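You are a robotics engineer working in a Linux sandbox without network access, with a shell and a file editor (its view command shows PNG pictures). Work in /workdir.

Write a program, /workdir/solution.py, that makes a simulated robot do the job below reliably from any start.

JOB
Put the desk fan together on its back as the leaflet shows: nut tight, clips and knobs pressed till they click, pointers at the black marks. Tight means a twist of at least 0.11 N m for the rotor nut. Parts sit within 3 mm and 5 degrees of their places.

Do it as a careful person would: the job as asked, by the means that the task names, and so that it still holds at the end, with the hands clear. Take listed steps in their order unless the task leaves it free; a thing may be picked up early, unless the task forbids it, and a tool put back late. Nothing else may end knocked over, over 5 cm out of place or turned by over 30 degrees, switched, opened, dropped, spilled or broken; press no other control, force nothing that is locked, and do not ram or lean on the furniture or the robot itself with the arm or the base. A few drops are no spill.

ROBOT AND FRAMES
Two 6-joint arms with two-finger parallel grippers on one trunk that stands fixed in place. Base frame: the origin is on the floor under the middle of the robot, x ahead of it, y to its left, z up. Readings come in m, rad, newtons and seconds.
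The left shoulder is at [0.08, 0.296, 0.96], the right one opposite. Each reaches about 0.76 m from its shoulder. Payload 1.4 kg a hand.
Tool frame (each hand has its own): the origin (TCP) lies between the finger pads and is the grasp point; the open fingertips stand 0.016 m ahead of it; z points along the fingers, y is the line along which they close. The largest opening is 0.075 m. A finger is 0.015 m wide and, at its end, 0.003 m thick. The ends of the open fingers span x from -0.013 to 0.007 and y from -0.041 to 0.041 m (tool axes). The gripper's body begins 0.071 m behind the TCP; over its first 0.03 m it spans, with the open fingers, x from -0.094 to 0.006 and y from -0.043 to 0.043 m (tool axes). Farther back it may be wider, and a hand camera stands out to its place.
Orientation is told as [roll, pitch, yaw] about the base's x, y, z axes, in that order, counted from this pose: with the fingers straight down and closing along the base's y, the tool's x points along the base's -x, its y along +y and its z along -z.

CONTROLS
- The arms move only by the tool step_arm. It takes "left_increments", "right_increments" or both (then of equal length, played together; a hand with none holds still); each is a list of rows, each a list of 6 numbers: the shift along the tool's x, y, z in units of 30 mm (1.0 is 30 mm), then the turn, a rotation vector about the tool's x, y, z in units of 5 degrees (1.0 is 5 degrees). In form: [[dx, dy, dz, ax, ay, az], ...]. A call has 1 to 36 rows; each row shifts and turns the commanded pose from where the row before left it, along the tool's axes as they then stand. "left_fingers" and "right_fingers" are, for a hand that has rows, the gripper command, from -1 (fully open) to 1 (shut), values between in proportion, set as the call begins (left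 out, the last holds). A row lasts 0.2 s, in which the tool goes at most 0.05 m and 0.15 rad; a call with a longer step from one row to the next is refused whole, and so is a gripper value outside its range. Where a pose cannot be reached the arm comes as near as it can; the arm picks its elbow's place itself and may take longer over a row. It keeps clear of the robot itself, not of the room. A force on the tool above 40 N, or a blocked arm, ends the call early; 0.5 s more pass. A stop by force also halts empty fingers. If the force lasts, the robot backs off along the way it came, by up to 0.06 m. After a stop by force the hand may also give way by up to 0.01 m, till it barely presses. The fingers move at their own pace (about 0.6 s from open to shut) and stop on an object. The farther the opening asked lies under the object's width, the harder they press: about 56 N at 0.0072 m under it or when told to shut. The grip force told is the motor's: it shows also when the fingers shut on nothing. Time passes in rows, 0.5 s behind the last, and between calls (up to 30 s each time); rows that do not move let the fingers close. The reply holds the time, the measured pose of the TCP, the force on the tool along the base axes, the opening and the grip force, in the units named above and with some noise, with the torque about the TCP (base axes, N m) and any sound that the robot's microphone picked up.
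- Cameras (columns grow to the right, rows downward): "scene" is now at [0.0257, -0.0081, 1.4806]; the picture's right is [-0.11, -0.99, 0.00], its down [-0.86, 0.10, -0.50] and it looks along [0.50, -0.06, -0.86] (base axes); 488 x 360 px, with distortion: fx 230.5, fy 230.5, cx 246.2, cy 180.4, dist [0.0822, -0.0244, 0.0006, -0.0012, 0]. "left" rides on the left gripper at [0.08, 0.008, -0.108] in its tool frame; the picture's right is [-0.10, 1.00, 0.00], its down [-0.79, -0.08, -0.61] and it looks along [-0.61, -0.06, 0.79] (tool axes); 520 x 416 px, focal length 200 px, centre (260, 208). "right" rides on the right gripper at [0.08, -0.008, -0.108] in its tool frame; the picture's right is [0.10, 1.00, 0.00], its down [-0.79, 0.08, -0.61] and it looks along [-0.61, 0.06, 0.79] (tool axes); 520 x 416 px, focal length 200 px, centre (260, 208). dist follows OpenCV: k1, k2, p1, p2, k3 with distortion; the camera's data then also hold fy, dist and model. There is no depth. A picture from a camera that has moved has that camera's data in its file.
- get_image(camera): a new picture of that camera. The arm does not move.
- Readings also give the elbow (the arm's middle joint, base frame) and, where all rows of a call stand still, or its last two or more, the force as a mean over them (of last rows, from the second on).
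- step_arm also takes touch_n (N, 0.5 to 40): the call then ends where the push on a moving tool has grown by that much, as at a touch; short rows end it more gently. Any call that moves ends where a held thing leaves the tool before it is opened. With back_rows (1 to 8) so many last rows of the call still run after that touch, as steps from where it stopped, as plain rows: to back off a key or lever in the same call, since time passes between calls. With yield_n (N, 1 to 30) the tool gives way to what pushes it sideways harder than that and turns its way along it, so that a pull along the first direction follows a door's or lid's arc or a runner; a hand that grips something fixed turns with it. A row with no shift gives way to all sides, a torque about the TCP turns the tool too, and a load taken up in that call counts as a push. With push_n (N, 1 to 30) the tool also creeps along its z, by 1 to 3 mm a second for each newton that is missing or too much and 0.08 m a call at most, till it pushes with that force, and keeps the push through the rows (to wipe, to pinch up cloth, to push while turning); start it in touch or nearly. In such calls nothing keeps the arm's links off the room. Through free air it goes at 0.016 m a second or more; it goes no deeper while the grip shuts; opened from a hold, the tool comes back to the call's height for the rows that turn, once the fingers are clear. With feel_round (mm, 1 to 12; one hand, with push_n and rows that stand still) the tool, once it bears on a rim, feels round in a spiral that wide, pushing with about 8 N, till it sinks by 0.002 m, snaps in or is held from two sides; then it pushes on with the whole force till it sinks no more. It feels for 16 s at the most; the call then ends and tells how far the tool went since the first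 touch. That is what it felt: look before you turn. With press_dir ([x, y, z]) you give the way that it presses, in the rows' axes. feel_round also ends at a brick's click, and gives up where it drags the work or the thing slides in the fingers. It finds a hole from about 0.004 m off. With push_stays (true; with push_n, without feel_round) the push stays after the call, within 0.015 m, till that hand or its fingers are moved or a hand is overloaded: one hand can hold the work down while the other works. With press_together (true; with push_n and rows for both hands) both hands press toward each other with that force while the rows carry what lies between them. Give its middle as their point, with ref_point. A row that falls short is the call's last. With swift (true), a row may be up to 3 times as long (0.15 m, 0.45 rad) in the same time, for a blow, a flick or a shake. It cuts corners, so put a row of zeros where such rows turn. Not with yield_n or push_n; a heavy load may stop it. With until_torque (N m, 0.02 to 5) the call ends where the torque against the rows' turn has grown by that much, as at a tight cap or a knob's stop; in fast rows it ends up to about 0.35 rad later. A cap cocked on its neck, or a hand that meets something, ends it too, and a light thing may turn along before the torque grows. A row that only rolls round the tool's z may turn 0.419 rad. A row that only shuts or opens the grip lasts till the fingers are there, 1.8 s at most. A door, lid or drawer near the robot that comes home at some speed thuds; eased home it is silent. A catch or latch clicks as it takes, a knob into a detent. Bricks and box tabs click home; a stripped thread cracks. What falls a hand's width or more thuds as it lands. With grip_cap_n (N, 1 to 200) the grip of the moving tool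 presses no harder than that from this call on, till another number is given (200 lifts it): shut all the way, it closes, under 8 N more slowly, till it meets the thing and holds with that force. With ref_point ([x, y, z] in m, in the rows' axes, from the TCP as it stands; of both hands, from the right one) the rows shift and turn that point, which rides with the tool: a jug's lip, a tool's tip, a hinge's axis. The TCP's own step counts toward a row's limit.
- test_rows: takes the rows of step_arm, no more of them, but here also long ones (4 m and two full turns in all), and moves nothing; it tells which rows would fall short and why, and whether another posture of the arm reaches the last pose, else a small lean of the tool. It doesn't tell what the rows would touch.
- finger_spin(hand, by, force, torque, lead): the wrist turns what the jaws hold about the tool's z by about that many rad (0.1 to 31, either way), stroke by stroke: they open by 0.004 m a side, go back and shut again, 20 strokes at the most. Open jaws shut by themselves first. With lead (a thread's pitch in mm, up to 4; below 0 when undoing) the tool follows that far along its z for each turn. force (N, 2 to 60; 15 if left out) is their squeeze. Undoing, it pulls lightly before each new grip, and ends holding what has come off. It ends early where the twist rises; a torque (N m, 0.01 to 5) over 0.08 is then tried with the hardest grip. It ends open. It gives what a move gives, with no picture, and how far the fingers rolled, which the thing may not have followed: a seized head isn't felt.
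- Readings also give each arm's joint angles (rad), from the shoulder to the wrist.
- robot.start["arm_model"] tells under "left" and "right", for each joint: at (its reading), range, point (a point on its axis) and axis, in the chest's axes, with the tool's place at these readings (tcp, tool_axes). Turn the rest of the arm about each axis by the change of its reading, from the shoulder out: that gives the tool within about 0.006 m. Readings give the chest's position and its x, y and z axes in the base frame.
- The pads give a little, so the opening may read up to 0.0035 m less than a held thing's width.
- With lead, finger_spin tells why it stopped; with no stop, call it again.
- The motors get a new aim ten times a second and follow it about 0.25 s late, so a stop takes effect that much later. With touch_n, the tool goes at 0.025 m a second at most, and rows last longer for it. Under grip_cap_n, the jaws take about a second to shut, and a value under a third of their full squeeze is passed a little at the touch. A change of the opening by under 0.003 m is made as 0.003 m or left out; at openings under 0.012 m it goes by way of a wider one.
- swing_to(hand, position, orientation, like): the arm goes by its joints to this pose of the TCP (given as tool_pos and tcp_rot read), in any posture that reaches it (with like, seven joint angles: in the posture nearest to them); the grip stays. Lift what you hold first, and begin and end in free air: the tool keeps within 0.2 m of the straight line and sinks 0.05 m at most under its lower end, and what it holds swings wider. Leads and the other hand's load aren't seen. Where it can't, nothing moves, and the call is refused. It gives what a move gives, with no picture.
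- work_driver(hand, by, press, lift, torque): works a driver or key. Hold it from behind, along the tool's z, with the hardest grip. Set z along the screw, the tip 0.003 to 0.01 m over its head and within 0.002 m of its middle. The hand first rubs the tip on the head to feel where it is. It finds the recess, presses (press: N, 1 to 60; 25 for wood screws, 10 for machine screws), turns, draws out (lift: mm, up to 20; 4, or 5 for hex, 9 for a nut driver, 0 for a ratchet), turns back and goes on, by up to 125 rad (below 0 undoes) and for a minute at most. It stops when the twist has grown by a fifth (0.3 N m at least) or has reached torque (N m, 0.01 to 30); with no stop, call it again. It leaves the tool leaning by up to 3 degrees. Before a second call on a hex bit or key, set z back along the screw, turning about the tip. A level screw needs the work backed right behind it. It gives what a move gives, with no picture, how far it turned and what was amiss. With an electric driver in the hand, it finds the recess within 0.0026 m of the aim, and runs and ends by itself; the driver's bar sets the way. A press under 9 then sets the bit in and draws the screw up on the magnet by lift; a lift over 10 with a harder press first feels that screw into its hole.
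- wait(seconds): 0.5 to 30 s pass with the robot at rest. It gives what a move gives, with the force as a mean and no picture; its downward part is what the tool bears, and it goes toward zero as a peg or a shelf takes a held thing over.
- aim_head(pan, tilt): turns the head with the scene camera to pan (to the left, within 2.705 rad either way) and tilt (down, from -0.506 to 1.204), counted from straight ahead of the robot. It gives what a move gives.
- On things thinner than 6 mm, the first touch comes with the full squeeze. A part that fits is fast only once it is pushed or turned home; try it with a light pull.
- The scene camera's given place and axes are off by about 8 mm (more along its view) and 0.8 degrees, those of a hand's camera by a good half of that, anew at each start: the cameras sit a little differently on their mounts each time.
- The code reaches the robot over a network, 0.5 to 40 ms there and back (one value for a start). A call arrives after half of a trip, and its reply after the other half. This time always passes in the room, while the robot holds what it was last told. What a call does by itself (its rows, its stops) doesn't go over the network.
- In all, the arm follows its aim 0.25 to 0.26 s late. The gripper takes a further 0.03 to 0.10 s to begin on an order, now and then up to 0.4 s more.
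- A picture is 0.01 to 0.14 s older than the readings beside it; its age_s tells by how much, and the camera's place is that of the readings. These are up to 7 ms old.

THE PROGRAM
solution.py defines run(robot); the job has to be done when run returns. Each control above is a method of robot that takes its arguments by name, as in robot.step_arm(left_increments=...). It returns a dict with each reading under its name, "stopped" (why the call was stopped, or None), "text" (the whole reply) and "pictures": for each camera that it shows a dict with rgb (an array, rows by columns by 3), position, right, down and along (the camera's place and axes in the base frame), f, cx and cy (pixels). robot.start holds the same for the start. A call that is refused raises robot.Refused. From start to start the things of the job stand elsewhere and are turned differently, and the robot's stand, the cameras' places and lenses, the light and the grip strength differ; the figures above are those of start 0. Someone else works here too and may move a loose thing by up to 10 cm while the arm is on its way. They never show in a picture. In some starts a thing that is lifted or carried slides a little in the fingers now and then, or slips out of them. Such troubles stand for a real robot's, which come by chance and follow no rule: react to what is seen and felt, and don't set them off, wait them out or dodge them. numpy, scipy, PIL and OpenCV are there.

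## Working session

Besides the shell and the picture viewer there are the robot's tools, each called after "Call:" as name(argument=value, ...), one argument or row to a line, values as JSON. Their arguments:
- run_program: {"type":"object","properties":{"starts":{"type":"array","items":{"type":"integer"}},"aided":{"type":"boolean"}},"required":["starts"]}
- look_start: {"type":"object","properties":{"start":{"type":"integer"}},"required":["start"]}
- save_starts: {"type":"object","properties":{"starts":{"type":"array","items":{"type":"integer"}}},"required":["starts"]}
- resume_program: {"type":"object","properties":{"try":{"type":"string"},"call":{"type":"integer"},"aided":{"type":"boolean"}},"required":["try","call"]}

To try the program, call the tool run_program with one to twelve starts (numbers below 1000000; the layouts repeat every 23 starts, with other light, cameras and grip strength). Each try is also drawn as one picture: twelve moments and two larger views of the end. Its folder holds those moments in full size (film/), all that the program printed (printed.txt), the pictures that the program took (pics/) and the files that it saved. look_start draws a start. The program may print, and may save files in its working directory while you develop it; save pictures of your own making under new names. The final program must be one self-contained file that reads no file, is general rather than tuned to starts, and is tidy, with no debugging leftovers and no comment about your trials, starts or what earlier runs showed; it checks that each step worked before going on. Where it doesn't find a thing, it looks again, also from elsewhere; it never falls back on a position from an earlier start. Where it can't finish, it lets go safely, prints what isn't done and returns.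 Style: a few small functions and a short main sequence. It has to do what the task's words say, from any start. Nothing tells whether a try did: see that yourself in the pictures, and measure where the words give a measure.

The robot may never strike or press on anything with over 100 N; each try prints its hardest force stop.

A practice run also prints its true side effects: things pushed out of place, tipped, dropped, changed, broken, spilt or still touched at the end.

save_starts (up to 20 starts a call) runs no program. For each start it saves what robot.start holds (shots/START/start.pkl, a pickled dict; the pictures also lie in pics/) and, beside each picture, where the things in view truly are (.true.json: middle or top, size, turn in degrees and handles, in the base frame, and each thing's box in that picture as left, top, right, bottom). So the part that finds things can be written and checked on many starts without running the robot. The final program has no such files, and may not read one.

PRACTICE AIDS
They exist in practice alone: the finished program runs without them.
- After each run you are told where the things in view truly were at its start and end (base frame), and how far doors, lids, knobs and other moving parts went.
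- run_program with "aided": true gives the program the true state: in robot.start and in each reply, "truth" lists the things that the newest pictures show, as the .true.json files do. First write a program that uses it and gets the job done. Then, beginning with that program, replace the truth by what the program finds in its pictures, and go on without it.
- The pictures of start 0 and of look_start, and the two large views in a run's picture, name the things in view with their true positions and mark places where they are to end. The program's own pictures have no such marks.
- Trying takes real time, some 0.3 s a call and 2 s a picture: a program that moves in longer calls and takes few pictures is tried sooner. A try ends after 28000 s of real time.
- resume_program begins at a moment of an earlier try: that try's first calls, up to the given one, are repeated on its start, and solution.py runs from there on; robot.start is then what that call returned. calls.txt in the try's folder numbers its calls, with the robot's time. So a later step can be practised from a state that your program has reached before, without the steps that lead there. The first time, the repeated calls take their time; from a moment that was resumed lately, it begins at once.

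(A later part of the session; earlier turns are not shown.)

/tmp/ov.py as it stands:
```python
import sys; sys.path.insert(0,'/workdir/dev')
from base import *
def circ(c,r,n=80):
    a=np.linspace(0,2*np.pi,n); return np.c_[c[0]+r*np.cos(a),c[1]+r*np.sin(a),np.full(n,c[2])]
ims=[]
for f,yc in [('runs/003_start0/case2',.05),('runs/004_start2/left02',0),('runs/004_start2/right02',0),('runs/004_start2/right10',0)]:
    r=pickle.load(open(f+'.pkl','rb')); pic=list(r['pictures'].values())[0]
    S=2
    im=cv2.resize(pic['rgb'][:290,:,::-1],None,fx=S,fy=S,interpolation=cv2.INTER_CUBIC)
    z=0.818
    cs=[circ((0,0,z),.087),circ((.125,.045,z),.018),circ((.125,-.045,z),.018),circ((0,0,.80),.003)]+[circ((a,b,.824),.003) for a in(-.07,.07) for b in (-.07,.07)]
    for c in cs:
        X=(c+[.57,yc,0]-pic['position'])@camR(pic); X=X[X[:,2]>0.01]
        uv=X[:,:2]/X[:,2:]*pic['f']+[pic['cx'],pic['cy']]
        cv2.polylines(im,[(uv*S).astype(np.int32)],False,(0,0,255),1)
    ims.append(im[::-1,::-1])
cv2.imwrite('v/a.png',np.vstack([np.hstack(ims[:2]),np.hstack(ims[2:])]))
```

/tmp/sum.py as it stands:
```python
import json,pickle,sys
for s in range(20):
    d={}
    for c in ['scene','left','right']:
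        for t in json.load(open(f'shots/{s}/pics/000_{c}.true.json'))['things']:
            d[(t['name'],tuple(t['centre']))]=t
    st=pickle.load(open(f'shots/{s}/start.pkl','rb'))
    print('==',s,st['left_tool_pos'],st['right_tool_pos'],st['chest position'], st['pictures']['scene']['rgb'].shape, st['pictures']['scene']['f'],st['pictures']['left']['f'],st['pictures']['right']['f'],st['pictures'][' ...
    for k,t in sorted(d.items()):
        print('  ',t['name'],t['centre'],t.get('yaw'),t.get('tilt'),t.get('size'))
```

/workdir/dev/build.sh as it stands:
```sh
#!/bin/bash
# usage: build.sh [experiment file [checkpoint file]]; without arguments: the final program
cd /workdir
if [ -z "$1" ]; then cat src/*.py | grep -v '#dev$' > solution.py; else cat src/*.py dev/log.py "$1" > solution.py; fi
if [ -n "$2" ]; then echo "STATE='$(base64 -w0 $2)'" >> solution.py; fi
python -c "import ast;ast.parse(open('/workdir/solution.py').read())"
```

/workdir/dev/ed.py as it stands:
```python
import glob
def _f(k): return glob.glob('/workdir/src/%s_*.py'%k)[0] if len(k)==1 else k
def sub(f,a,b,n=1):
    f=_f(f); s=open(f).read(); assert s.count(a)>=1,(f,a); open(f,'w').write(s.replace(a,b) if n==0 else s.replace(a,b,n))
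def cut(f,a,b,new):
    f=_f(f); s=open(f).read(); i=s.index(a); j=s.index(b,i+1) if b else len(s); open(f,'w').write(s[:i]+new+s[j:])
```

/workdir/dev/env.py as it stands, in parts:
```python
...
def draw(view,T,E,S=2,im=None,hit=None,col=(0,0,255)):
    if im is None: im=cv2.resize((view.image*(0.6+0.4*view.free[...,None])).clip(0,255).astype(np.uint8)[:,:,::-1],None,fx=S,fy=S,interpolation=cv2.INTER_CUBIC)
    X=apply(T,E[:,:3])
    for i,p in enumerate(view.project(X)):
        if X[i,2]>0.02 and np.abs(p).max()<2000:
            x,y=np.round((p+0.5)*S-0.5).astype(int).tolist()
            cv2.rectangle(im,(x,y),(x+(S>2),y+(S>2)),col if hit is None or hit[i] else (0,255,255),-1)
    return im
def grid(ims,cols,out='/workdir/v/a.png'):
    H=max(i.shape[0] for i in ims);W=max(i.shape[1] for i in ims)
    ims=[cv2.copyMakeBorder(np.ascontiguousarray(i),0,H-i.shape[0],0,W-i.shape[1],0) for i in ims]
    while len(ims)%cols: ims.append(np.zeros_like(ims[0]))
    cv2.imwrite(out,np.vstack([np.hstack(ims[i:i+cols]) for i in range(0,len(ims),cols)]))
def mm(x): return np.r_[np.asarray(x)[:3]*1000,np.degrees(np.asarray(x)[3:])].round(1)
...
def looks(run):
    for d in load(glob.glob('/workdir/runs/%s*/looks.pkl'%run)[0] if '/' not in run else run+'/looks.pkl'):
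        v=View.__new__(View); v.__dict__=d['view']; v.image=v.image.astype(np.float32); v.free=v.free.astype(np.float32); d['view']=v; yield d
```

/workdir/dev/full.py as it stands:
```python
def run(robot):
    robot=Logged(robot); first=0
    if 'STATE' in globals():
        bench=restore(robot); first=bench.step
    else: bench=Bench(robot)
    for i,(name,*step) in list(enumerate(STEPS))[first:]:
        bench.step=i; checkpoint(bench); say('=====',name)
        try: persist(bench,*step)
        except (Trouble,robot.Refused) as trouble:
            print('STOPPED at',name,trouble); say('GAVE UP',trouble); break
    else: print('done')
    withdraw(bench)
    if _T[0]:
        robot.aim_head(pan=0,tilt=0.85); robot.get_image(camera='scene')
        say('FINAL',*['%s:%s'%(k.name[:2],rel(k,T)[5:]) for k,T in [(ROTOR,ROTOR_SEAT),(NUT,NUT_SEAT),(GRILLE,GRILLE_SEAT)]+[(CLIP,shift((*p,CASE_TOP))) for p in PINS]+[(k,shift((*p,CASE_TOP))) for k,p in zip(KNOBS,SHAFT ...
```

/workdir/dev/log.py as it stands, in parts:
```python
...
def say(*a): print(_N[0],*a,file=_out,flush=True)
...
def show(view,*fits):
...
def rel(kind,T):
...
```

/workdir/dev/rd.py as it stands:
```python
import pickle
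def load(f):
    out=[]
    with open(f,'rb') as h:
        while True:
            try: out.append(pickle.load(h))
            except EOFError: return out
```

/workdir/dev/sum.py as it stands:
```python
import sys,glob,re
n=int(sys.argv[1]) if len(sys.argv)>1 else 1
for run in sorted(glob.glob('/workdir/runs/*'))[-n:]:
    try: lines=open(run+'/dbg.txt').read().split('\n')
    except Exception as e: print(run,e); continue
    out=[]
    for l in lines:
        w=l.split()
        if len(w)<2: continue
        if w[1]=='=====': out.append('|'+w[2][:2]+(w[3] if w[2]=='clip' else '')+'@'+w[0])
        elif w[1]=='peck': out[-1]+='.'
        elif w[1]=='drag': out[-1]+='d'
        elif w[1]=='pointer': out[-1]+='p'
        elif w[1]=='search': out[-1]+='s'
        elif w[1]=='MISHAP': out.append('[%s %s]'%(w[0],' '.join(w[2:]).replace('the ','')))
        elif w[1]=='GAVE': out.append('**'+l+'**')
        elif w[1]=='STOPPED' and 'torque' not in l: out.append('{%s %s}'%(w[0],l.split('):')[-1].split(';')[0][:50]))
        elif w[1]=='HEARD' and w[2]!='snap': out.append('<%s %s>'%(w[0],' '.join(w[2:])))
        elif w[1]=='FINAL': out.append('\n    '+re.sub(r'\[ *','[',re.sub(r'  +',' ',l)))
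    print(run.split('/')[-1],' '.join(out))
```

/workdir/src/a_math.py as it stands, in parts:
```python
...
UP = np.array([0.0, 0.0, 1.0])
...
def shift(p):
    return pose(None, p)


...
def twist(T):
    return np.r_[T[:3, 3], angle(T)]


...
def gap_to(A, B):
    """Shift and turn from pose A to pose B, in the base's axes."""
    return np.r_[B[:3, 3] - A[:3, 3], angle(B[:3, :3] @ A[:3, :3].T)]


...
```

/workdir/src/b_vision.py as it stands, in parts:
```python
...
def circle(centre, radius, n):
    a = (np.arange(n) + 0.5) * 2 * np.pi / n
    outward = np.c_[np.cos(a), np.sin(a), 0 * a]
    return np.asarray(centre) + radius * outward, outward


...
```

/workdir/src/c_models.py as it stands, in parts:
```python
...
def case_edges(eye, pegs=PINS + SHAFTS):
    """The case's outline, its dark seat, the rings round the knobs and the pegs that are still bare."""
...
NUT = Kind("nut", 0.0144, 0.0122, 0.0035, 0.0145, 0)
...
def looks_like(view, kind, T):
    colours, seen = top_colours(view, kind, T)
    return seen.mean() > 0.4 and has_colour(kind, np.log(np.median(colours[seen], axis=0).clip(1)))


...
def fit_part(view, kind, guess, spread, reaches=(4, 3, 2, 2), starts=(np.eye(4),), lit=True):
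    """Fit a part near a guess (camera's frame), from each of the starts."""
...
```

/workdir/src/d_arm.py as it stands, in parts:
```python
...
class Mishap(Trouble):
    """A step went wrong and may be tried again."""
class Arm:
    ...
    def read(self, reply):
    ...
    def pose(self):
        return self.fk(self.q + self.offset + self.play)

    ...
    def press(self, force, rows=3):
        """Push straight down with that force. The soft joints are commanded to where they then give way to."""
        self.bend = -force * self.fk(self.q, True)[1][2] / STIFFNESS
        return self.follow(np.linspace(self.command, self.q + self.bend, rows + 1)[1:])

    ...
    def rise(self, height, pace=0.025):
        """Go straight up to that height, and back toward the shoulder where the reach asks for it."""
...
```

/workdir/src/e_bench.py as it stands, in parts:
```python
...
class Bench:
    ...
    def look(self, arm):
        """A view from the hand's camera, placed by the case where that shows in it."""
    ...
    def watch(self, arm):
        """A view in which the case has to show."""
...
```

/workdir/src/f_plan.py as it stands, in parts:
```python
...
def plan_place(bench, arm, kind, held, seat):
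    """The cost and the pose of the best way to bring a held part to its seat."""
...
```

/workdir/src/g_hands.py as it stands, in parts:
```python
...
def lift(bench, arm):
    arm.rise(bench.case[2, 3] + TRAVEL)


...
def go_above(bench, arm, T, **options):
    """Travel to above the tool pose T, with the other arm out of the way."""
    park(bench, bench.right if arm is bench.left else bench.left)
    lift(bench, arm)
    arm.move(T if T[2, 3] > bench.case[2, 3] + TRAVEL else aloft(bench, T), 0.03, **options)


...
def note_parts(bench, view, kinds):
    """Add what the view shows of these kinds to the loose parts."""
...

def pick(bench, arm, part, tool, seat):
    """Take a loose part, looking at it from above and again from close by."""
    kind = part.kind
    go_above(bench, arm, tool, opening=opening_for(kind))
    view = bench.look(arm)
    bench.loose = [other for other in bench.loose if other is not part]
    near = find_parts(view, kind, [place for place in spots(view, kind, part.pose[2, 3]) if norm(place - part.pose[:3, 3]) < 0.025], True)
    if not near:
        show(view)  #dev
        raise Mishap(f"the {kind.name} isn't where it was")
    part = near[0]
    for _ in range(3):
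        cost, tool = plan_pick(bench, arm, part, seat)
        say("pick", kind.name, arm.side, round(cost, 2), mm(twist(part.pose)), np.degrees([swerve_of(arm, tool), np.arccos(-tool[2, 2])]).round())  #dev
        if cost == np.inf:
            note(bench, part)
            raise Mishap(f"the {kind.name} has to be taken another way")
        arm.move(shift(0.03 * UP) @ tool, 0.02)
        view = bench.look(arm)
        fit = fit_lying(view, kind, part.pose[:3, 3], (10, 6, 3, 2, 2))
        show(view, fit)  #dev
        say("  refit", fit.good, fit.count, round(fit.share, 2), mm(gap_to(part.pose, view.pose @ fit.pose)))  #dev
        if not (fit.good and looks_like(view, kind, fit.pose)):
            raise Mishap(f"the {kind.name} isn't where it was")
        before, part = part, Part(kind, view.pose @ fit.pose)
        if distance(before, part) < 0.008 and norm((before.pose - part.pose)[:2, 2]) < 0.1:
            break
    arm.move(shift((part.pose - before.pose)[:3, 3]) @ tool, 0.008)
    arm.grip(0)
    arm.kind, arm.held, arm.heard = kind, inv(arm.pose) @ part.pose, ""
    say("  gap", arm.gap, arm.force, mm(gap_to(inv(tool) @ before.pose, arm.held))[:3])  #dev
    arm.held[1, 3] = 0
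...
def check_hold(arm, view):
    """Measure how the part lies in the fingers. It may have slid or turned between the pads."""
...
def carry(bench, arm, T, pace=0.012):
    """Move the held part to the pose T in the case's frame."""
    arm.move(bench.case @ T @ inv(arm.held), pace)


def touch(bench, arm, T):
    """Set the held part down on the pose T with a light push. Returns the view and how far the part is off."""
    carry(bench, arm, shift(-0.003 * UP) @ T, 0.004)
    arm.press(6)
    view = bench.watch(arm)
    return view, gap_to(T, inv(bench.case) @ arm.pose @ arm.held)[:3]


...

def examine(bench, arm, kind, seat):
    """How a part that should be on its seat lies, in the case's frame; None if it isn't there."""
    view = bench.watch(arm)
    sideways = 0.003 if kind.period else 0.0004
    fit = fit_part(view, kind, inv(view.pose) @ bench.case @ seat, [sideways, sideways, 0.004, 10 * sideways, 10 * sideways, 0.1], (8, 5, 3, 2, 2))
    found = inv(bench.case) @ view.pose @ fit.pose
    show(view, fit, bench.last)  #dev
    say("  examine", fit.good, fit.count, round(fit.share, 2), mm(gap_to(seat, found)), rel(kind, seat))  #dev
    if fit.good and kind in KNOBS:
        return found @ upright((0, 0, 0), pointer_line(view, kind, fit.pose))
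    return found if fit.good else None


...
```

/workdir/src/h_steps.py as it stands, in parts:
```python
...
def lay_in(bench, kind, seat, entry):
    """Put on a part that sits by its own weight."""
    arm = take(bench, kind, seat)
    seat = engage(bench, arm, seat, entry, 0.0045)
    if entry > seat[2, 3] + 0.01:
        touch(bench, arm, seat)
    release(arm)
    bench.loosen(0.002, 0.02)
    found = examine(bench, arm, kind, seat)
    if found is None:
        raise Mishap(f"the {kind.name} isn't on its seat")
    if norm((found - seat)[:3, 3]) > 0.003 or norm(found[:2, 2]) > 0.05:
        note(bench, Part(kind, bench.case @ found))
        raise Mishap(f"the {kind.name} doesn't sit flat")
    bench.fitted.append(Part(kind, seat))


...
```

```bash
cd /workdir && grep -l feel_round dev/*.py src_old/* ; grep -n feel_round dev/*.py src_old/* | cut -c1-220; for r in 032_start3 032_start6; do echo $r; grep -E "=====|peck|gauge|MISHAP|pressed|hold|pick|refit|search|loose" runs/$r/dbg.txt | sed 's/  */ /g' | cut -c1-260 | grep -v "hold False True" ; done
```

```text
032_start3
0 ===== survey
19 loose grille [ 645 -161 749 0 0] clip [ 521 -330 751 11 -11] clip [ 506 -248 746 0 0] clip [509 -93 748 0 0] orange knob [440 345 750 9 -15] rotor [655 263 746 0 0] nut [542 197 743 0 0] clip [494 259 750 0 0] blue knob [549 357 745 0 0]
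19 ===== rotor
34 pick rotor left 1.42 [653.5 265.8 748. 0.3 -0.1 54. ] [ 0. 32.]
36 refit True 108 0.76 [ 0.2 1.8 -0.6 -0. -0.2 0.1]
49 peck 0 [-1.9 0.3 -9.5] [ 1. -1.8 2.8] TRUE [ -2 -3 -10] t1 y0
56 ===== nut
59 pick nut left 0.39 [541.5 199.9 741.1 0.1 0.1 -0. ] [12. 16.]
61 refit True 46 0.72 [ 0.3 0.9 3.5 -0. -0.1 -0. ]
72 gauge True 16 0.55 [-1.1 -7.6 -5.2] [-3.8 2.4 5.2]
78 peck 0 [ 3.4 -0.3 2.6] [-4.6 2.6 5.2] TRUE [ 5 -1 0] t1 y-120
84 peck 1 [-1.5 0.9 -0. ] [ 2.1 -0.6 6. ] TRUE [ 0 0 -2] t0 y-120
90 peck 2 [-1.5 0.9 -0. ] [ 2.9 -2.1 5.2] TRUE [ 0 0 -2] t0 y-120
97 peck 3 [ 1.2 -1.8 2.7] [ 0.1 -1.6 5.8] TRUE [ 3 -2 0] t1 y-120
102 gauge True 29 0.97 [ 0.3 -3.1 2.8] [ 1.9 -1. -2.8]
108 peck 4 [ 2. -0.2 -2.8] [ 6.5 -1.8 5.8] TRUE [ 0 -1 -2] t0 y-120
256 ===== grille
274 pick grille right 1.51 [ 647.7 -173.1 750.4 -0. -0.3 14.7] [-0. 32.]
276 refit True 139 0.85 [ 0.9 -1.8 -0.4 0.2 -0.1 -0.2]
288 peck 0 [-0.9 1. -4.7] [2.2 2.9 5.4] TRUE [ 0 0 -6] t0 y-60
292 ===== clip 1
296 pick clip left 1.49 [495.8 259. 748.4 0. -0. -0. ] [ 0. 28.]
298 refit False 12 0.19 [ 0.9 0.5 0.9 -0. 0. 0. ]
298 MISHAP the clip isn't where it was
304 pick clip left 2.91 [ 514.1 -101.1 748.8 -0. 0.1 0. ] [36. 40.]
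306 refit True 54 0.84 [ 0.6 -2.7 1.2 0. -0. -0. ]
318 peck 0 [-1.5 -0.4 -1.6] [-1.4 0.4 4.9] TRUE [-1 1 -1] t0 y164
323 gauge True 27 0.73 [-4.4 -0.3 -0.1] [0.3 0.4 0.1]
329 peck 1 [-0. -0.1 -2.1] [-0.3 1.3 3.4] TRUE [ 0 1 -2] t0 y164
335 peck 2 [-0.5 0.2 -1.7] [-2.8 0.3 5.1] TRUE [ 0 1 -2] t0 y164
341 peck 3 [-0.8 0.2 -0.7] [ 2.4 -1.2 4.8] TRUE [ 0 3 -1] t0 y164
347 peck 4 [ 1.3 -0.2 -2.4] [ 1.3 -0.8 3.6] TRUE [ 0 1 -2] t0 y164
352 gauge True 19 0.51 [-5.9 2.2 -2.1] [1.1 4.8 2.1]
358 peck 5 [ 0.2 -1.6 2. ] [-0.2 0.4 3.5] TRUE [-2 -7 1] t1 y163
364 peck 6 [1.5 0. 1.9] [-4.1 1.4 4.6] TRUE [ 0 -3 1] t0 y163
370 peck 7 [-1.7 -1.5 1.9] [-4.8 1.5 4.1] TRUE [-6 -5 1] t0 y163
376 peck 8 [-2.6 0. 2. ] [ 0.8 -1. 4.5] TRUE [-4 -5 1] t1 y163
377 MISHAP the clip doesn't go on
380 hold True True 19 37 1.0 [-2.8 0.5 5.2 -0. 0.3 0.3]
392 pick clip left 1.49 [479.4 272.4 748.2 -0. -0.1 0. ] [-0. 28.]
394 refit True 58 0.89 [-2.1 0.6 -1.9 0.2 0.1 0. ]
406 peck 0 [ 0.1 -0.4 -6.8] [-5.8 2.1 4.5] TRUE [-1 1 -6] t0 y165
409 pressed snap [ 0.9 -0.2 18.7] [ 0.4 -0.3 -0.6 0.5 -0.6 0.1]
413 ===== clip 2
417 pick clip right 2.18 [ 521.9 -343. 740.4 -0.1 0.3 0. ] [-0. 36.]
419 refit True 53 0.83 [ 0.1 -0.1 -2.3 -0.1 -0.3 0. ]
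431 peck 0 [-0.6 0.2 -1.4] [2.4 1.5 4. ] TRUE [-2 0 -1] t0 y74
436 gauge True 32 0.94 [-2.1 -0.8 0.3] [-0.1 -0.4 -0.3]
442 peck 1 [-0.6 0.5 -4.9] [-0.6 0.1 2.1] TRUE [ 0 0 -6] t1 y75
446 pressed snap [-4.1 -2.1 -0.4] [-0.1 -0.2 -0.4 0.7 0.1 -0.1]
450 ===== clip 3
453 pick clip right 1.76 [ 508.4 -255.7 747.7 -0. -0.1 0. ] [-0. 28.]
455 refit True 54 0.84 [-0.3 -1.1 -2. -0. 0.1 -0. ]
467 peck 0 [-0.4 2.8 0.2] [0.1 1.4 6.9] TRUE [-2 4 0] t1 y56
472 gauge True 29 0.91 [-0.9 -1.5 0.1] [ 0. -0.1 -0.1]
478 peck 1 [ 0.7 1. -1. ] [1.7 2.9 5.2] TRUE [ 0 2 -1] t1 y56
484 peck 2 [-0.7 0.1 -6.6] [1.6 2.1 3.9] TRUE [ 0 1 -6] t0 y55
487 pressed snap [-2.5 -4.6 16.5] [-1.1 0.9 0.4 0.4 0.2 -0. ]
491 ===== clip 4
492 search right None 0
495 search right (0.44, 0.28, 0.24, 0, 15) 0
497 search right (0.48, 0.12, 0.23, -35, 15) 0
499 search right (0.52, 0.27, 0.16, 0, 20) 0
501 search right (0.5, 0.4, 0.17, 10, 15) 0
503 search right (0.58, 0.2, 0.16, -10, 28) 0
505 search right (0.42, 0.3, 0.15, 0, 3) 0
507 search right (0.42, 0.15, 0.15, -25, 3) 0
508 search left None 0
511 search left (0.44, 0.28, 0.24, 0, 15) 1
513 pick clip left 1.13 [580.7 256.2 748.3 0. -0.1 0. ] [-12. 20.]
515 refit True 55 0.86 [-0.9 -0.5 -1. -0.1 0.1 -0. ]
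527 peck 0 [ 0. -0.8 -6.6] [ 0.3 -0.9 5.4] TRUE [ 0 -1 -6] t1 y170
530 pressed snap [ 2. -0.3 19.3] [ 0.2 -1. -0.6 0.7 -1. 0. ]
534 ===== blue knob
537 pick blue knob left 0.38 [549.3 357.9 744.6 0.1 -0.1 85.8] [-12. 12.]
539 refit True 47 0.73 [-1.6 1.4 2.6 -0.1 0. -1.1]
551 peck 0 [-0.3 -0.2 -6.8] [-3.3 1.8 3.3] TRUE [-1 2 -6] t0 y1
554 pressed snap [-3.2 2.1 17.7] [-0.5 -0.4 -0.5 0.8 -0.5 -0. ]
560 ===== orange knob
563 pick orange knob left 1.03 [445.7 345.7 743.4 3.9 -21.6 4.4] [-33. 39.]
565 refit True 56 0.88 [-2.7 1.9 0.4 -1. -2.8 -4.6]
577 peck 0 [-0.6 -0.9 -6.8] [ 0.3 -0.1 4.4] TRUE [-1 0 -6] t5 y-75
582 pressed snap [ 1.6 -1.2 27.1] [-0.6 -0.7 -1.6 -0. -0.7 0.1]
032_start6
0 ===== survey
19 loose grille [ 638 -273 743 0 0] clip [ 486 -268 745 0 0] clip [ 502 -203 744 0 0] clip [ 673 -433 740 0 0] rotor [651 152 745 0 0] nut [538 86 742 0 0] clip [492 150 746 0 0] blue knob [541 229 744 0 0] orange knob [478 216 746 0 0]
19 ===== rotor
36 pick rotor left 1.72 [651.1 151.2 747.2 0.1 0.2 52.5] [-12. 36.]
38 refit True 102 0.72 [ 0.7 -1.5 0.7 -0.2 -0.3 0.2]
50 peck 0 [ -0.8 1.2 -10.1] [-2.3 3. 2.9] TRUE [ -1 -3 -11] t1 y0
57 ===== nut
60 pick nut left 0.98 [540.2 85.1 740.4 0.1 0.1 -0. ] [ 0. 24.]
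62 refit True 58 0.89 [-1.6 -0.1 4.6 -0. -0. -0. ]
73 gauge True 26 0.87 [ 0.3 0.4 -0.7] [-0.7 0.8 0.7]
79 peck 0 [ 0.3 -0. -2.6] [-5. 3.7 4.8] TRUE [ 0 0 -2] t0 y-106
251 ===== grille
268 pick grille right 1.09 [ 640.7 -289.8 746.8 -0.3 -0.4 -1.6] [-0. 28.]
270 refit True 135 0.84 [-1.7 -0.2 -1. 0. 0.2 0.3]
282 peck 0 [-0.8 3.5 -0.2] [3.9 1.6 6.7] TRUE [-1 3 -1] t1 y-60
288 peck 1 [ 0.3 -1. -4.8] [-6.5 -2.1 5. ] TRUE [ 1 -1 -6] t0 y-61
292 ===== clip 1
296 pick clip left 1.88 [494.1 148. 745.5 0.1 0.1 0. ] [ 0. 32.]
298 refit True 56 0.86 [-0.2 2.8 -1.1 -0. 0. 0. ]
310 peck 0 [-3.4 0.4 0.6] [ 5.1 -2.9 8.7] TRUE [-4 1 1] t1 y163
315 gauge False 13 0.46 [-5. 5. -6.] [6.7 8.6 6. ]
322 peck 1 [-0.2 0.1 -6.3] [ 5.5 -2.4 7. ] TRUE [ 0 1 -7] t0 y163
325 pressed snap [ 0.8 0. 19.5] [ 0.5 1.7 0.4 0.5 -0.2 -1.2]
329 ===== clip 2
333 pick clip right 1.23 [ 490.6 -276.4 746.4 -0. 0.1 -0. ] [-0. 24.]
335 refit True 57 0.88 [-0.7 -0.8 -0.7 -0.1 -0.1 0. ]
347 peck 0 [ 0.1 0.4 -7. ] [1.5 0.9 6.9] TRUE [ 0 0 -7] t0 y-165
350 pressed snap [-4.6 -1.9 17.3] [-0.2 0.5 -0.6 0.4 -0.1 0.2]
354 ===== clip 3
357 pick clip right 0.77 [ 506.7 -213.2 747. -0. -0. 0. ] [-0. 12.]
359 refit True 56 0.88 [-0. -0.4 -0.7 -0. 0. -0. ]
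371 peck 0 [-0.4 0.3 -6.2] [3.8 3. 7.2] TRUE [-1 0 -7] t1 y-151
374 pressed snap [-4.1 -2.4 16.7] [-0.3 0.3 0.3 0.6 0. -0.1]
378 ===== clip 4
381 MISHAP the clip isn't where it was
387 search right None 0
389 search right (0.44, 0.28, 0.24, 0, 15) 0
391 search right (0.48, 0.12, 0.23, -35, 15) 0
393 search right (0.52, 0.27, 0.16, 0, 20) 1
395 pick clip right 2.87 [ 679.3 -455.7 741.8 -0.1 0. 0. ] [-0. 40.]
397 refit True 50 0.77 [-3.7 0.6 -3.1 0. 0.1 -0. ]
410 MISHAP the case isn't where it was
425 pick clip right 0.58 [ 474.4 -227.2 748.8 -0. 0.1 0. ] [-0. 4.]
427 refit True 56 0.88 [-0.1 0.6 -1.6 -0. -0.1 0. ]
439 peck 0 [-0.3 0.1 -5.9] [-0.2 0.3 3. ] TRUE [-2 -1 -6] t0 y109
442 pressed snap [ 0.4 1.1 18.6] [ 0.7 -0.7 -0.7 0.3 -0.2 0. ]
446 ===== blue knob
450 pick blue knob left 0.54 [540.6 226. 744.6 -0. -0. 51.5] [-24. 12.]
452 refit True 54 0.84 [ 0.5 -1.1 0.9 -0. -0.1 -2.2]
464 peck 0 [-1.7 1.8 0. ] [ 2.9 -1.2 5.5] TRUE [-3 3 1] t1 y5
469 gauge True 22 0.88 [-3.5 1.7 -0. ] [-0.2 0.1 0. ]
475 peck 1 [-0.4 -0.1 -6.7] [-1.1 0.5 4.3] TRUE [ 0 -1 -7] t1 y4
478 pressed snap [ 0.1 1.1 17.3] [-0.5 -0.3 -0.3 -0.6 -0.1 0. ]
495 ===== orange knob
498 pick orange knob left 0.98 [479.4 214.1 745.5 0. -0. 31.9] [-36. 20.]
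500 refit True 52 0.81 [-0.1 0.3 -1.1 0. -0. 0.7]
512 peck 0 [-0.3 0.2 -6.6] [ 2.1 -0.4 3.5] TRUE [ 1 1 -7] t0 y-14
515 pressed snap [ 1.9 -1. 18.4] [-0.6 0.5 -0.8 -0. -0.2 -0.1]
```

```bash
cd /workdir && sed -n '/^378 /,/^427 /p' runs/032_start6/dbg.txt | sed 's/  */ /g' | cut -c1-200; ls runs/032_start6 | head -30; ls runs/032_start6/pics | tail -60 | head -30; cat dev/ov.py; cat dev/env.py
```

```text
378 examine True 47 0.73 [-0.1 0.1 0. -0. -0. 0. ] TRUE [-1 0 0] t0 y-151
378 ===== clip 4
381 MISHAP the clip isn't where it was
387 search right None 0
389 search right (0.44, 0.28, 0.24, 0, 15) 0
391 search right (0.48, 0.12, 0.23, -35, 15) 0
393 search right (0.52, 0.27, 0.16, 0, 20) 1
395 pick clip right 2.87 [ 679.3 -455.7 741.8 -0.1 0. 0. ] [-0. 40.]
397 refit True 50 0.77 [-3.7 0.6 -3.1 0. 0.1 -0. ]
399 gap 0.0298 [-5.8 1.4 2.4] [-2. -0.5 -0.7]
402 hold False True 30 30 0.86 [ 0.3 -0. 0.5 0. 0.1 -0. ]
404 hold False True 26 28 0.76 [ 0. -0. 0.2 0. 0. -0. ]
410 MISHAP the case isn't where it was
413 hold False True 35 35 1.0 [-0.2 0. 0.1 0. 0. -0. ]
425 pick clip right 0.58 [ 474.4 -227.2 748.8 -0. 0.1 0. ] [-0. 4.]
427 refit True 56 0.88 [-0.1 0.6 -1.6 -0. -0.1 0. ]
calls.txt
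ck_0.pkl
ck_19.pkl
ck_251.pkl
ck_292.pkl
ck_329.pkl
ck_354.pkl
ck_378.pkl
ck_446.pkl
ck_495.pkl
ck_57.pkl
dbg.txt
film
film.png
log.pkl
looks.pkl
ov_038.jpg
ov_043.jpg
ov_045.jpg
ov_057.jpg
ov_062.jpg
ov_067.jpg
ov_069.jpg
ov_073.jpg
ov_089.jpg
ov_099.jpg
ov_109.jpg
ov_119.jpg
ov_129.jpg
ov_139.jpg
484_right.json
484_right.png
487_right.json
487_right.png
490_right.json
490_right.png
494_right.json
494_right.png
498_left.json
498_left.png
501_left.json
501_left.png
506_left.json
506_left.png
508_left.json
508_left.png
510_left.json
510_left.png
513_left.json
513_left.png
518_left.json
518_left.png
521_left.json
521_left.png
524_left.json
524_left.png
527_left.json
527_left.png
531_left.json
531_left.png
import sys,cv2,numpy as np,glob
# usage: ov.py cols scale x0,y0,x1,y1 run n1 n2 ...
cols,sc=int(sys.argv[1]),float(sys.argv[2]); a,b,c,d=map(int,sys.argv[3].split(','))
run=sorted(glob.glob('/workdir/runs/%s*'%sys.argv[4].replace('last','')))[-1]; ims=[]
for n in sys.argv[5:]:
    im=cv2.resize(cv2.imread(run+'/ov_%03d.jpg'%int(n))[b:d,a:c],None,fx=sc,fy=sc,interpolation=cv2.INTER_AREA); cv2.putText(im,n,(3,14),0,0.5,(0,255,255),1); ims.append(im)
while len(ims)%cols: ims.append(ims[0]*0)
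cv2.imwrite('/workdir/v/a.png',np.vstack([np.hstack(ims[i:i+cols]) for i in range(0,len(ims),cols)]))
import sys,glob,pickle,time,json,os
sys.path.insert(0,'/workdir/dev')
from rd import load
for _f in sorted(glob.glob('/workdir/src/*.py')): exec(compile(open(_f).read(),_f,'exec'))
np.set_printoptions(linewidth=200,suppress=True,precision=4)
def draw(view,T,E,S=2,im=None,hit=None,col=(0,0,255)):
    if im is None: im=cv2.resize((view.image*(0.6+0.4*view.free[...,None])).clip(0,255).astype(np.uint8)[:,:,::-1],None,fx=S,fy=S,interpolation=cv2.INTER_CUBIC)
    X=apply(T,E[:,:3])
    for i,p in enumerate(view.project(X)):
        if X[i,2]>0.02 and np.abs(p).max()<2000:
            x,y=np.round((p+0.5)*S-0.5).astype(int).tolist()
            cv2.rectangle(im,(x,y),(x+(S>2),y+(S>2)),col if hit is None or hit[i] else (0,255,255),-1)
    return im
def grid(ims,cols,out='/workdir/v/a.png'):
    H=max(i.shape[0] for i in ims);W=max(i.shape[1] for i in ims)
    ims=[cv2.copyMakeBorder(np.ascontiguousarray(i),0,H-i.shape[0],0,W-i.shape[1],0) for i in ims]
    while len(ims)%cols: ims.append(np.zeros_like(ims[0]))
    cv2.imwrite(out,np.vstack([np.hstack(ims[i:i+cols]) for i in range(0,len(ims),cols)]))
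def mm(x): return np.r_[np.asarray(x)[:3]*1000,np.degrees(np.asarray(x)[3:])].round(1)
def truth(s):
    T={}
    for f in glob.glob(f'/workdir/shots/{s}/pics/*.true.json'):
        t=json.load(open(f))
        for x in (t if isinstance(t,list) else t['things']):
            if 'centre' in x: T[(x['name'],tuple(x['centre']))]=x
    return list(T.values())
def views():
    for n,d,th,W in pickle.load(open('/tmp/views.pkl','rb')):
        v=View.__new__(View); v.__dict__=d; yield n,v,th,W
def say(*a): pass
def show(*a): pass
def keep(*a): pass
KINDS={k.name:k for k in (ROTOR,NUT,GRILLE,CLIP)+KNOBS}
def looks(run):
    for d in load(glob.glob('/workdir/runs/%s*/looks.pkl'%run)[0] if '/' not in run else run+'/looks.pkl'):
        v=View.__new__(View); v.__dict__=d['view']; v.image=v.image.astype(np.float32); v.free=v.free.astype(np.float32); d['view']=v; yield d
```

```bash
cd /workdir && cat > dev/t8.py <<'E'
exec(open('/workdir/dev/env.py').read())
ims=[]
for d in looks('032_start6'):
    if 403<=d['n']<=410:
        v=d['view']; print(d['n'],v.sighted,mm(twist(inv(d['case'])@d['tool'])))
        T=inv(v.pose)@d['case']
        ims.append(draw(v,T,case_edges(inv(T)[:3,3]),1)[::-1,::-1])
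grid(ims,2)
E
python dev/t8.py
```

```text
404 True [-74.9  75.3 119.2  87.1 115.3 -31.4]
406 True [-74.9  77.2 105.6  87.2 115.5 -31.4]
409 False [-72.1  77.8  87.4  87.4 115.7 -30.7]
410 False [-72.2  77.8  87.3  87.5 115.7 -30.7]
```

View /workdir/v/a.png

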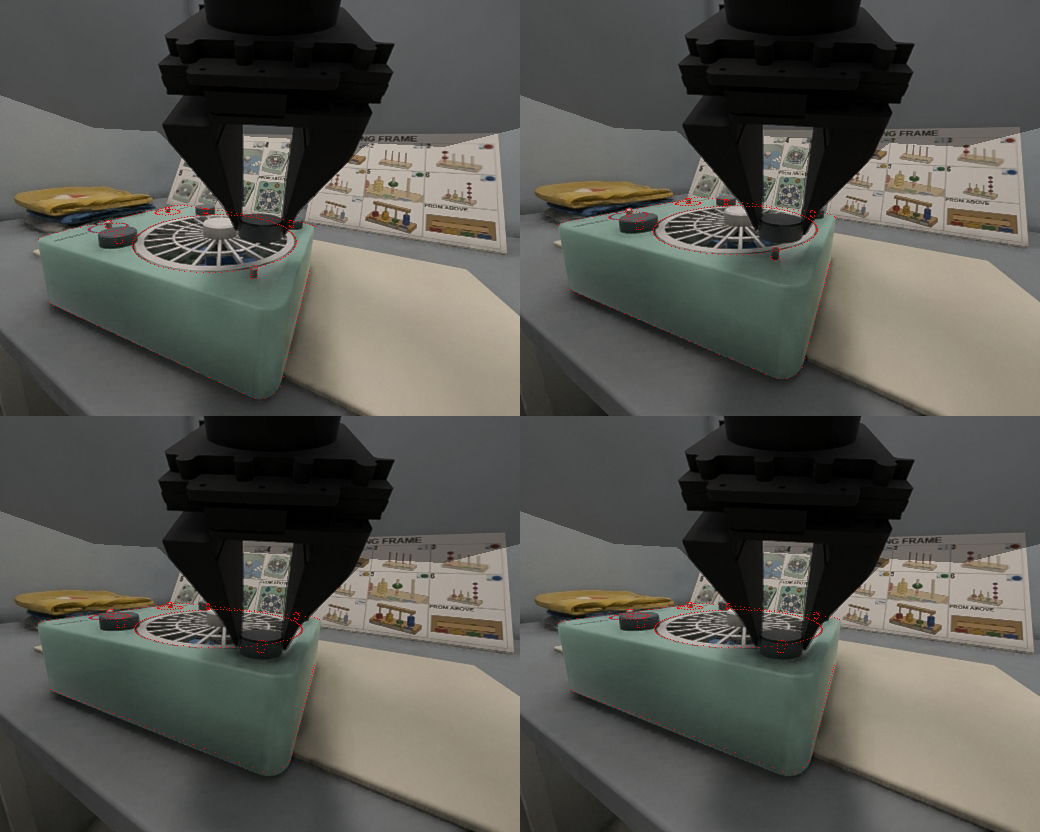

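```bash
cd /workdir && ls runs/032_start6/film; cat runs/032_start6/printed.txt | tail -5; ls runs/032_start6 | grep -v ov_; python -c "
import cv2; print(cv2.imread('runs/032_start6/film.png').shape)"
```

```text
00_0s.png
01_33s.png
02_59s.png
03_95s.png
04_144s.png
05_208s.png
06_261s.png
07_377s.png
08_527s.png
09_688s.png
10_765s.png
11_814s.png
Trying again: the clip isn't where it was.
Trying again: the case isn't where it was.
done
calls.txt
ck_0.pkl
ck_19.pkl
ck_251.pkl
ck_292.pkl
ck_329.pkl
ck_354.pkl
ck_378.pkl
ck_446.pkl
ck_495.pkl
ck_57.pkl
dbg.txt
film
film.png
log.pkl
looks.pkl
pics
printed.txt
solution.py
(1000, 1280, 3)
```

View /workdir/runs/032_start6/film.png

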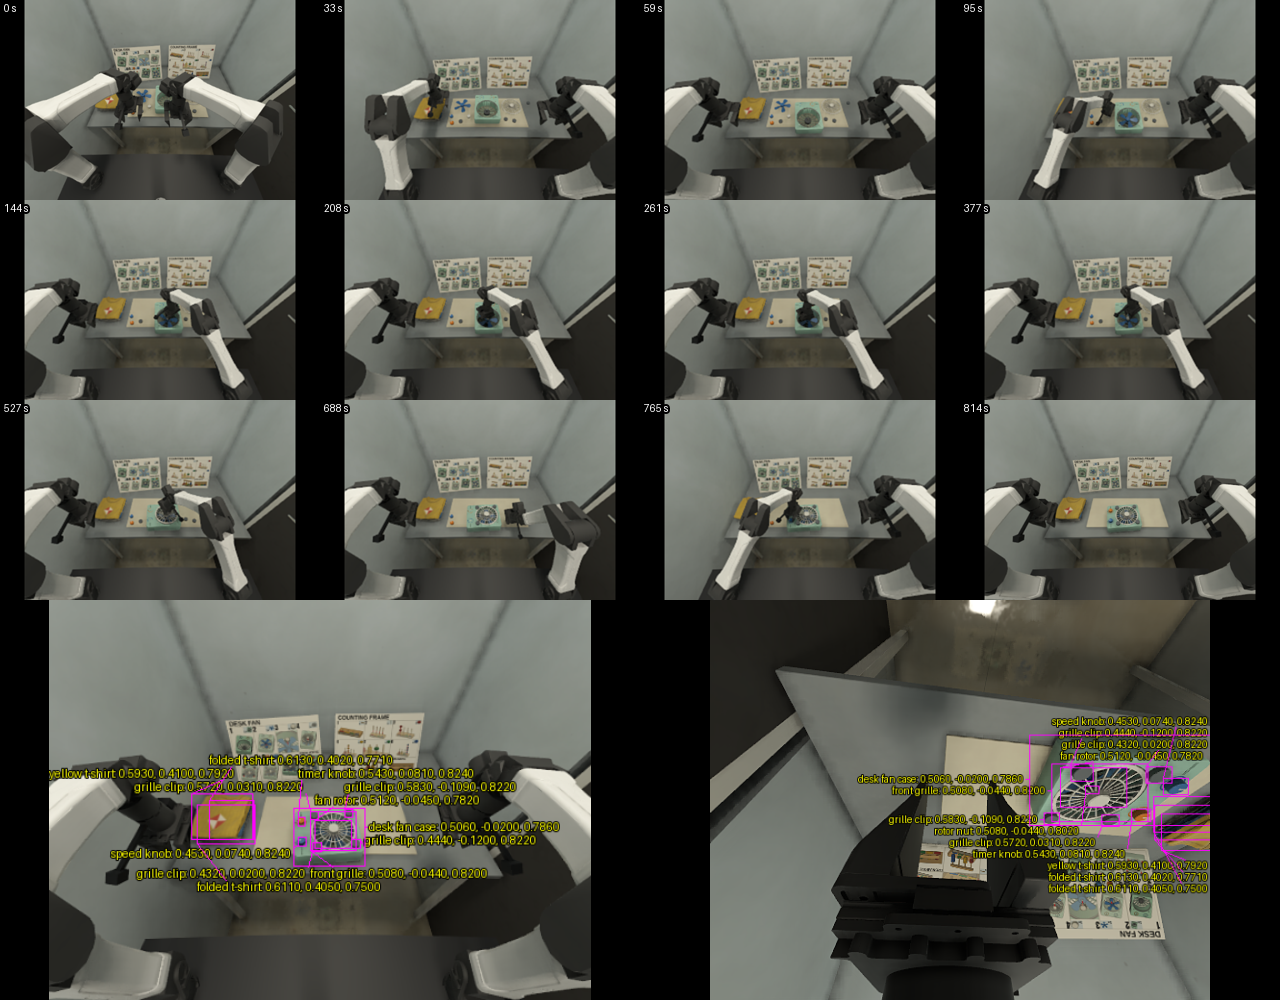

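```bash
cd /workdir && cp -r src src_032 && cat > /tmp/e.py <<'E'
exec(open('dev/ed.py').read())
cut('g','def touch(','def examine(','''def off(bench, arm, T):
    """How far the held part is from the pose T in the case's frame."""
    return gap_to(T, inv(bench.case) @ arm.pose @ arm.held)[:3]


def hover(bench, arm, T):
    """Hold the part just above the pose T. The joints have play, so it may take several moves."""
    for _ in range(3):
        carry(bench, arm, shift(0.012 * UP) @ T)
        bench.watch(arm)
        say("  hover", mm(off(bench, arm, T)))  #dev
        if norm(off(bench, arm, T)[:2]) < 0.001:
            return


def touch(bench, arm, T):
    """Set the held part down on the pose T with a light push, and look."""
    carry(bench, arm, shift(-0.003 * UP) @ T, 0.004)
    arm.press(6)
    return bench.watch(arm)


def gauge(bench, arm, rest):
    """Stand the held part on the peg beside its hole. At that known height the camera tells just how it lies in the hand."""
    sideways = (rest @ inv(arm.held))[:3, 1]
    beside = shift(0.007 * sideways) @ rest
    hover(bench, arm, beside)
    view = touch(bench, arm, beside)
    miss = off(bench, arm, beside)
    eye, part = inv(bench.case) @ view.pose, inv(bench.case) @ arm.pose @ arm.held
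    ray = part[:3, 3] - eye[:3, 3]
    guess = shift(-ray * miss[2] / ray[2]) @ part
    fit = fit_part(view, arm.kind, inv(eye) @ guess, [0.002, 0.002, 0.00005, 0.005, 0.005, 0.001], lit=False)
    show(view, fit, bench.last)  #dev
    say("  gauge", fit.good, fit.count, round(fit.share, 2), mm(miss), mm(gap_to(part, eye @ fit.pose))[:3], rel(arm.kind, rest))  #dev
    if fit.good and fit.share > 0.65 and abs(miss[2]) < 0.005 and abs(miss @ sideways) < 0.003:
        arm.held = arm.mount @ fit.pose
    arm.rise(arm.pose[2, 3] + 0.012, 0.012)


def engage(bench, arm, seat, entry, sink):
    """Bring the held part down over its seat till it has sunk in below the height of the entry. Returns the seat as it is turned."""
    cost, T = plan_place(bench, arm, arm.kind, arm.held, bench.case @ seat)
    if cost == np.inf:
        raise Mishap(f"the {arm.kind.name} has to be taken another way")
    seat = inv(bench.case) @ T
    rest = shift((entry - seat[2, 3]) * UP) @ seat
    go_above(bench, arm, T @ inv(arm.held))
    check_hold(arm, bench.watch(arm))
    lead = np.zeros(3)
    for attempt in range(9):
        if attempt % 3 == 0:
            carry(bench, arm, shift(0.025 * UP) @ rest, 0.02)
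            check_hold(arm, bench.watch(arm))
            if arm.kind is NUT or (attempt and not arm.kind.period):
                gauge(bench, arm, rest)
        aim = shift(lead + circle(0, 0.0012, 3)[0][attempt % 3] * (attempt > 3)) @ rest
        hover(bench, arm, aim)
        touch(bench, arm, aim)
        miss = off(bench, arm, rest)
        lead[:2] -= 0.5 * (off(bench, arm, aim) + lead)[:2]
        say("  peck", attempt, mm(miss), arm.force, rel(arm.kind, rest))  #dev
        if miss[2] > -sink and norm(miss[:2]) < 0.003:
            arm.press(13)
            bench.watch(arm)
            say("  firm", attempt, mm(off(bench, arm, rest)), arm.force, rel(arm.kind, rest))  #dev
        if off(bench, arm, rest)[2] < -sink or "snap" in arm.heard:
            return seat
        arm.rise(arm.pose[2, 3] + 0.012, 0.012)
    raise Mishap(f"the {arm.kind.name} doesn't go on")


''')
sub('g','''def pick(bench, arm, part, tool, seat):''','''def look_round(bench, arm, kind):
    """Look from above for a part that isn't where it was."""
    lift(bench, arm)
    note_parts(bench, bench.look(arm), [kind])
    return Mishap(f"the {kind.name} isn't where it was")


def pick(bench, arm, part, tool, seat):''')
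sub('g','''        show(view)  #dev
        raise Mishap(f"the {kind.name} isn't where it was")''','''        show(view)  #dev
        raise look_round(bench, arm, kind)''')
sub('g','''looks_like(view, kind, fit.pose)):
            raise Mishap(f"the {kind.name} isn't where it was")''','''looks_like(view, kind, fit.pose)):
            raise look_round(bench, arm, kind)''')
sub('g','norm(place - part.pose[:3, 3]) < 0.025','norm(place - part.pose[:3, 3]) < 0.03')
sub('h','entry, 0.0045)','entry, 0.004)')
sub('dev/sum.py',"        elif w[1]=='drag'","        elif w[1]=='firm': out[-1]+='f'\n        elif w[1]=='gauge': out[-1]+='g'\n        elif w[1]=='drag'")
E
python /tmp/e.py && dev/build.sh dev/full.py
```

```text
(no output)
```

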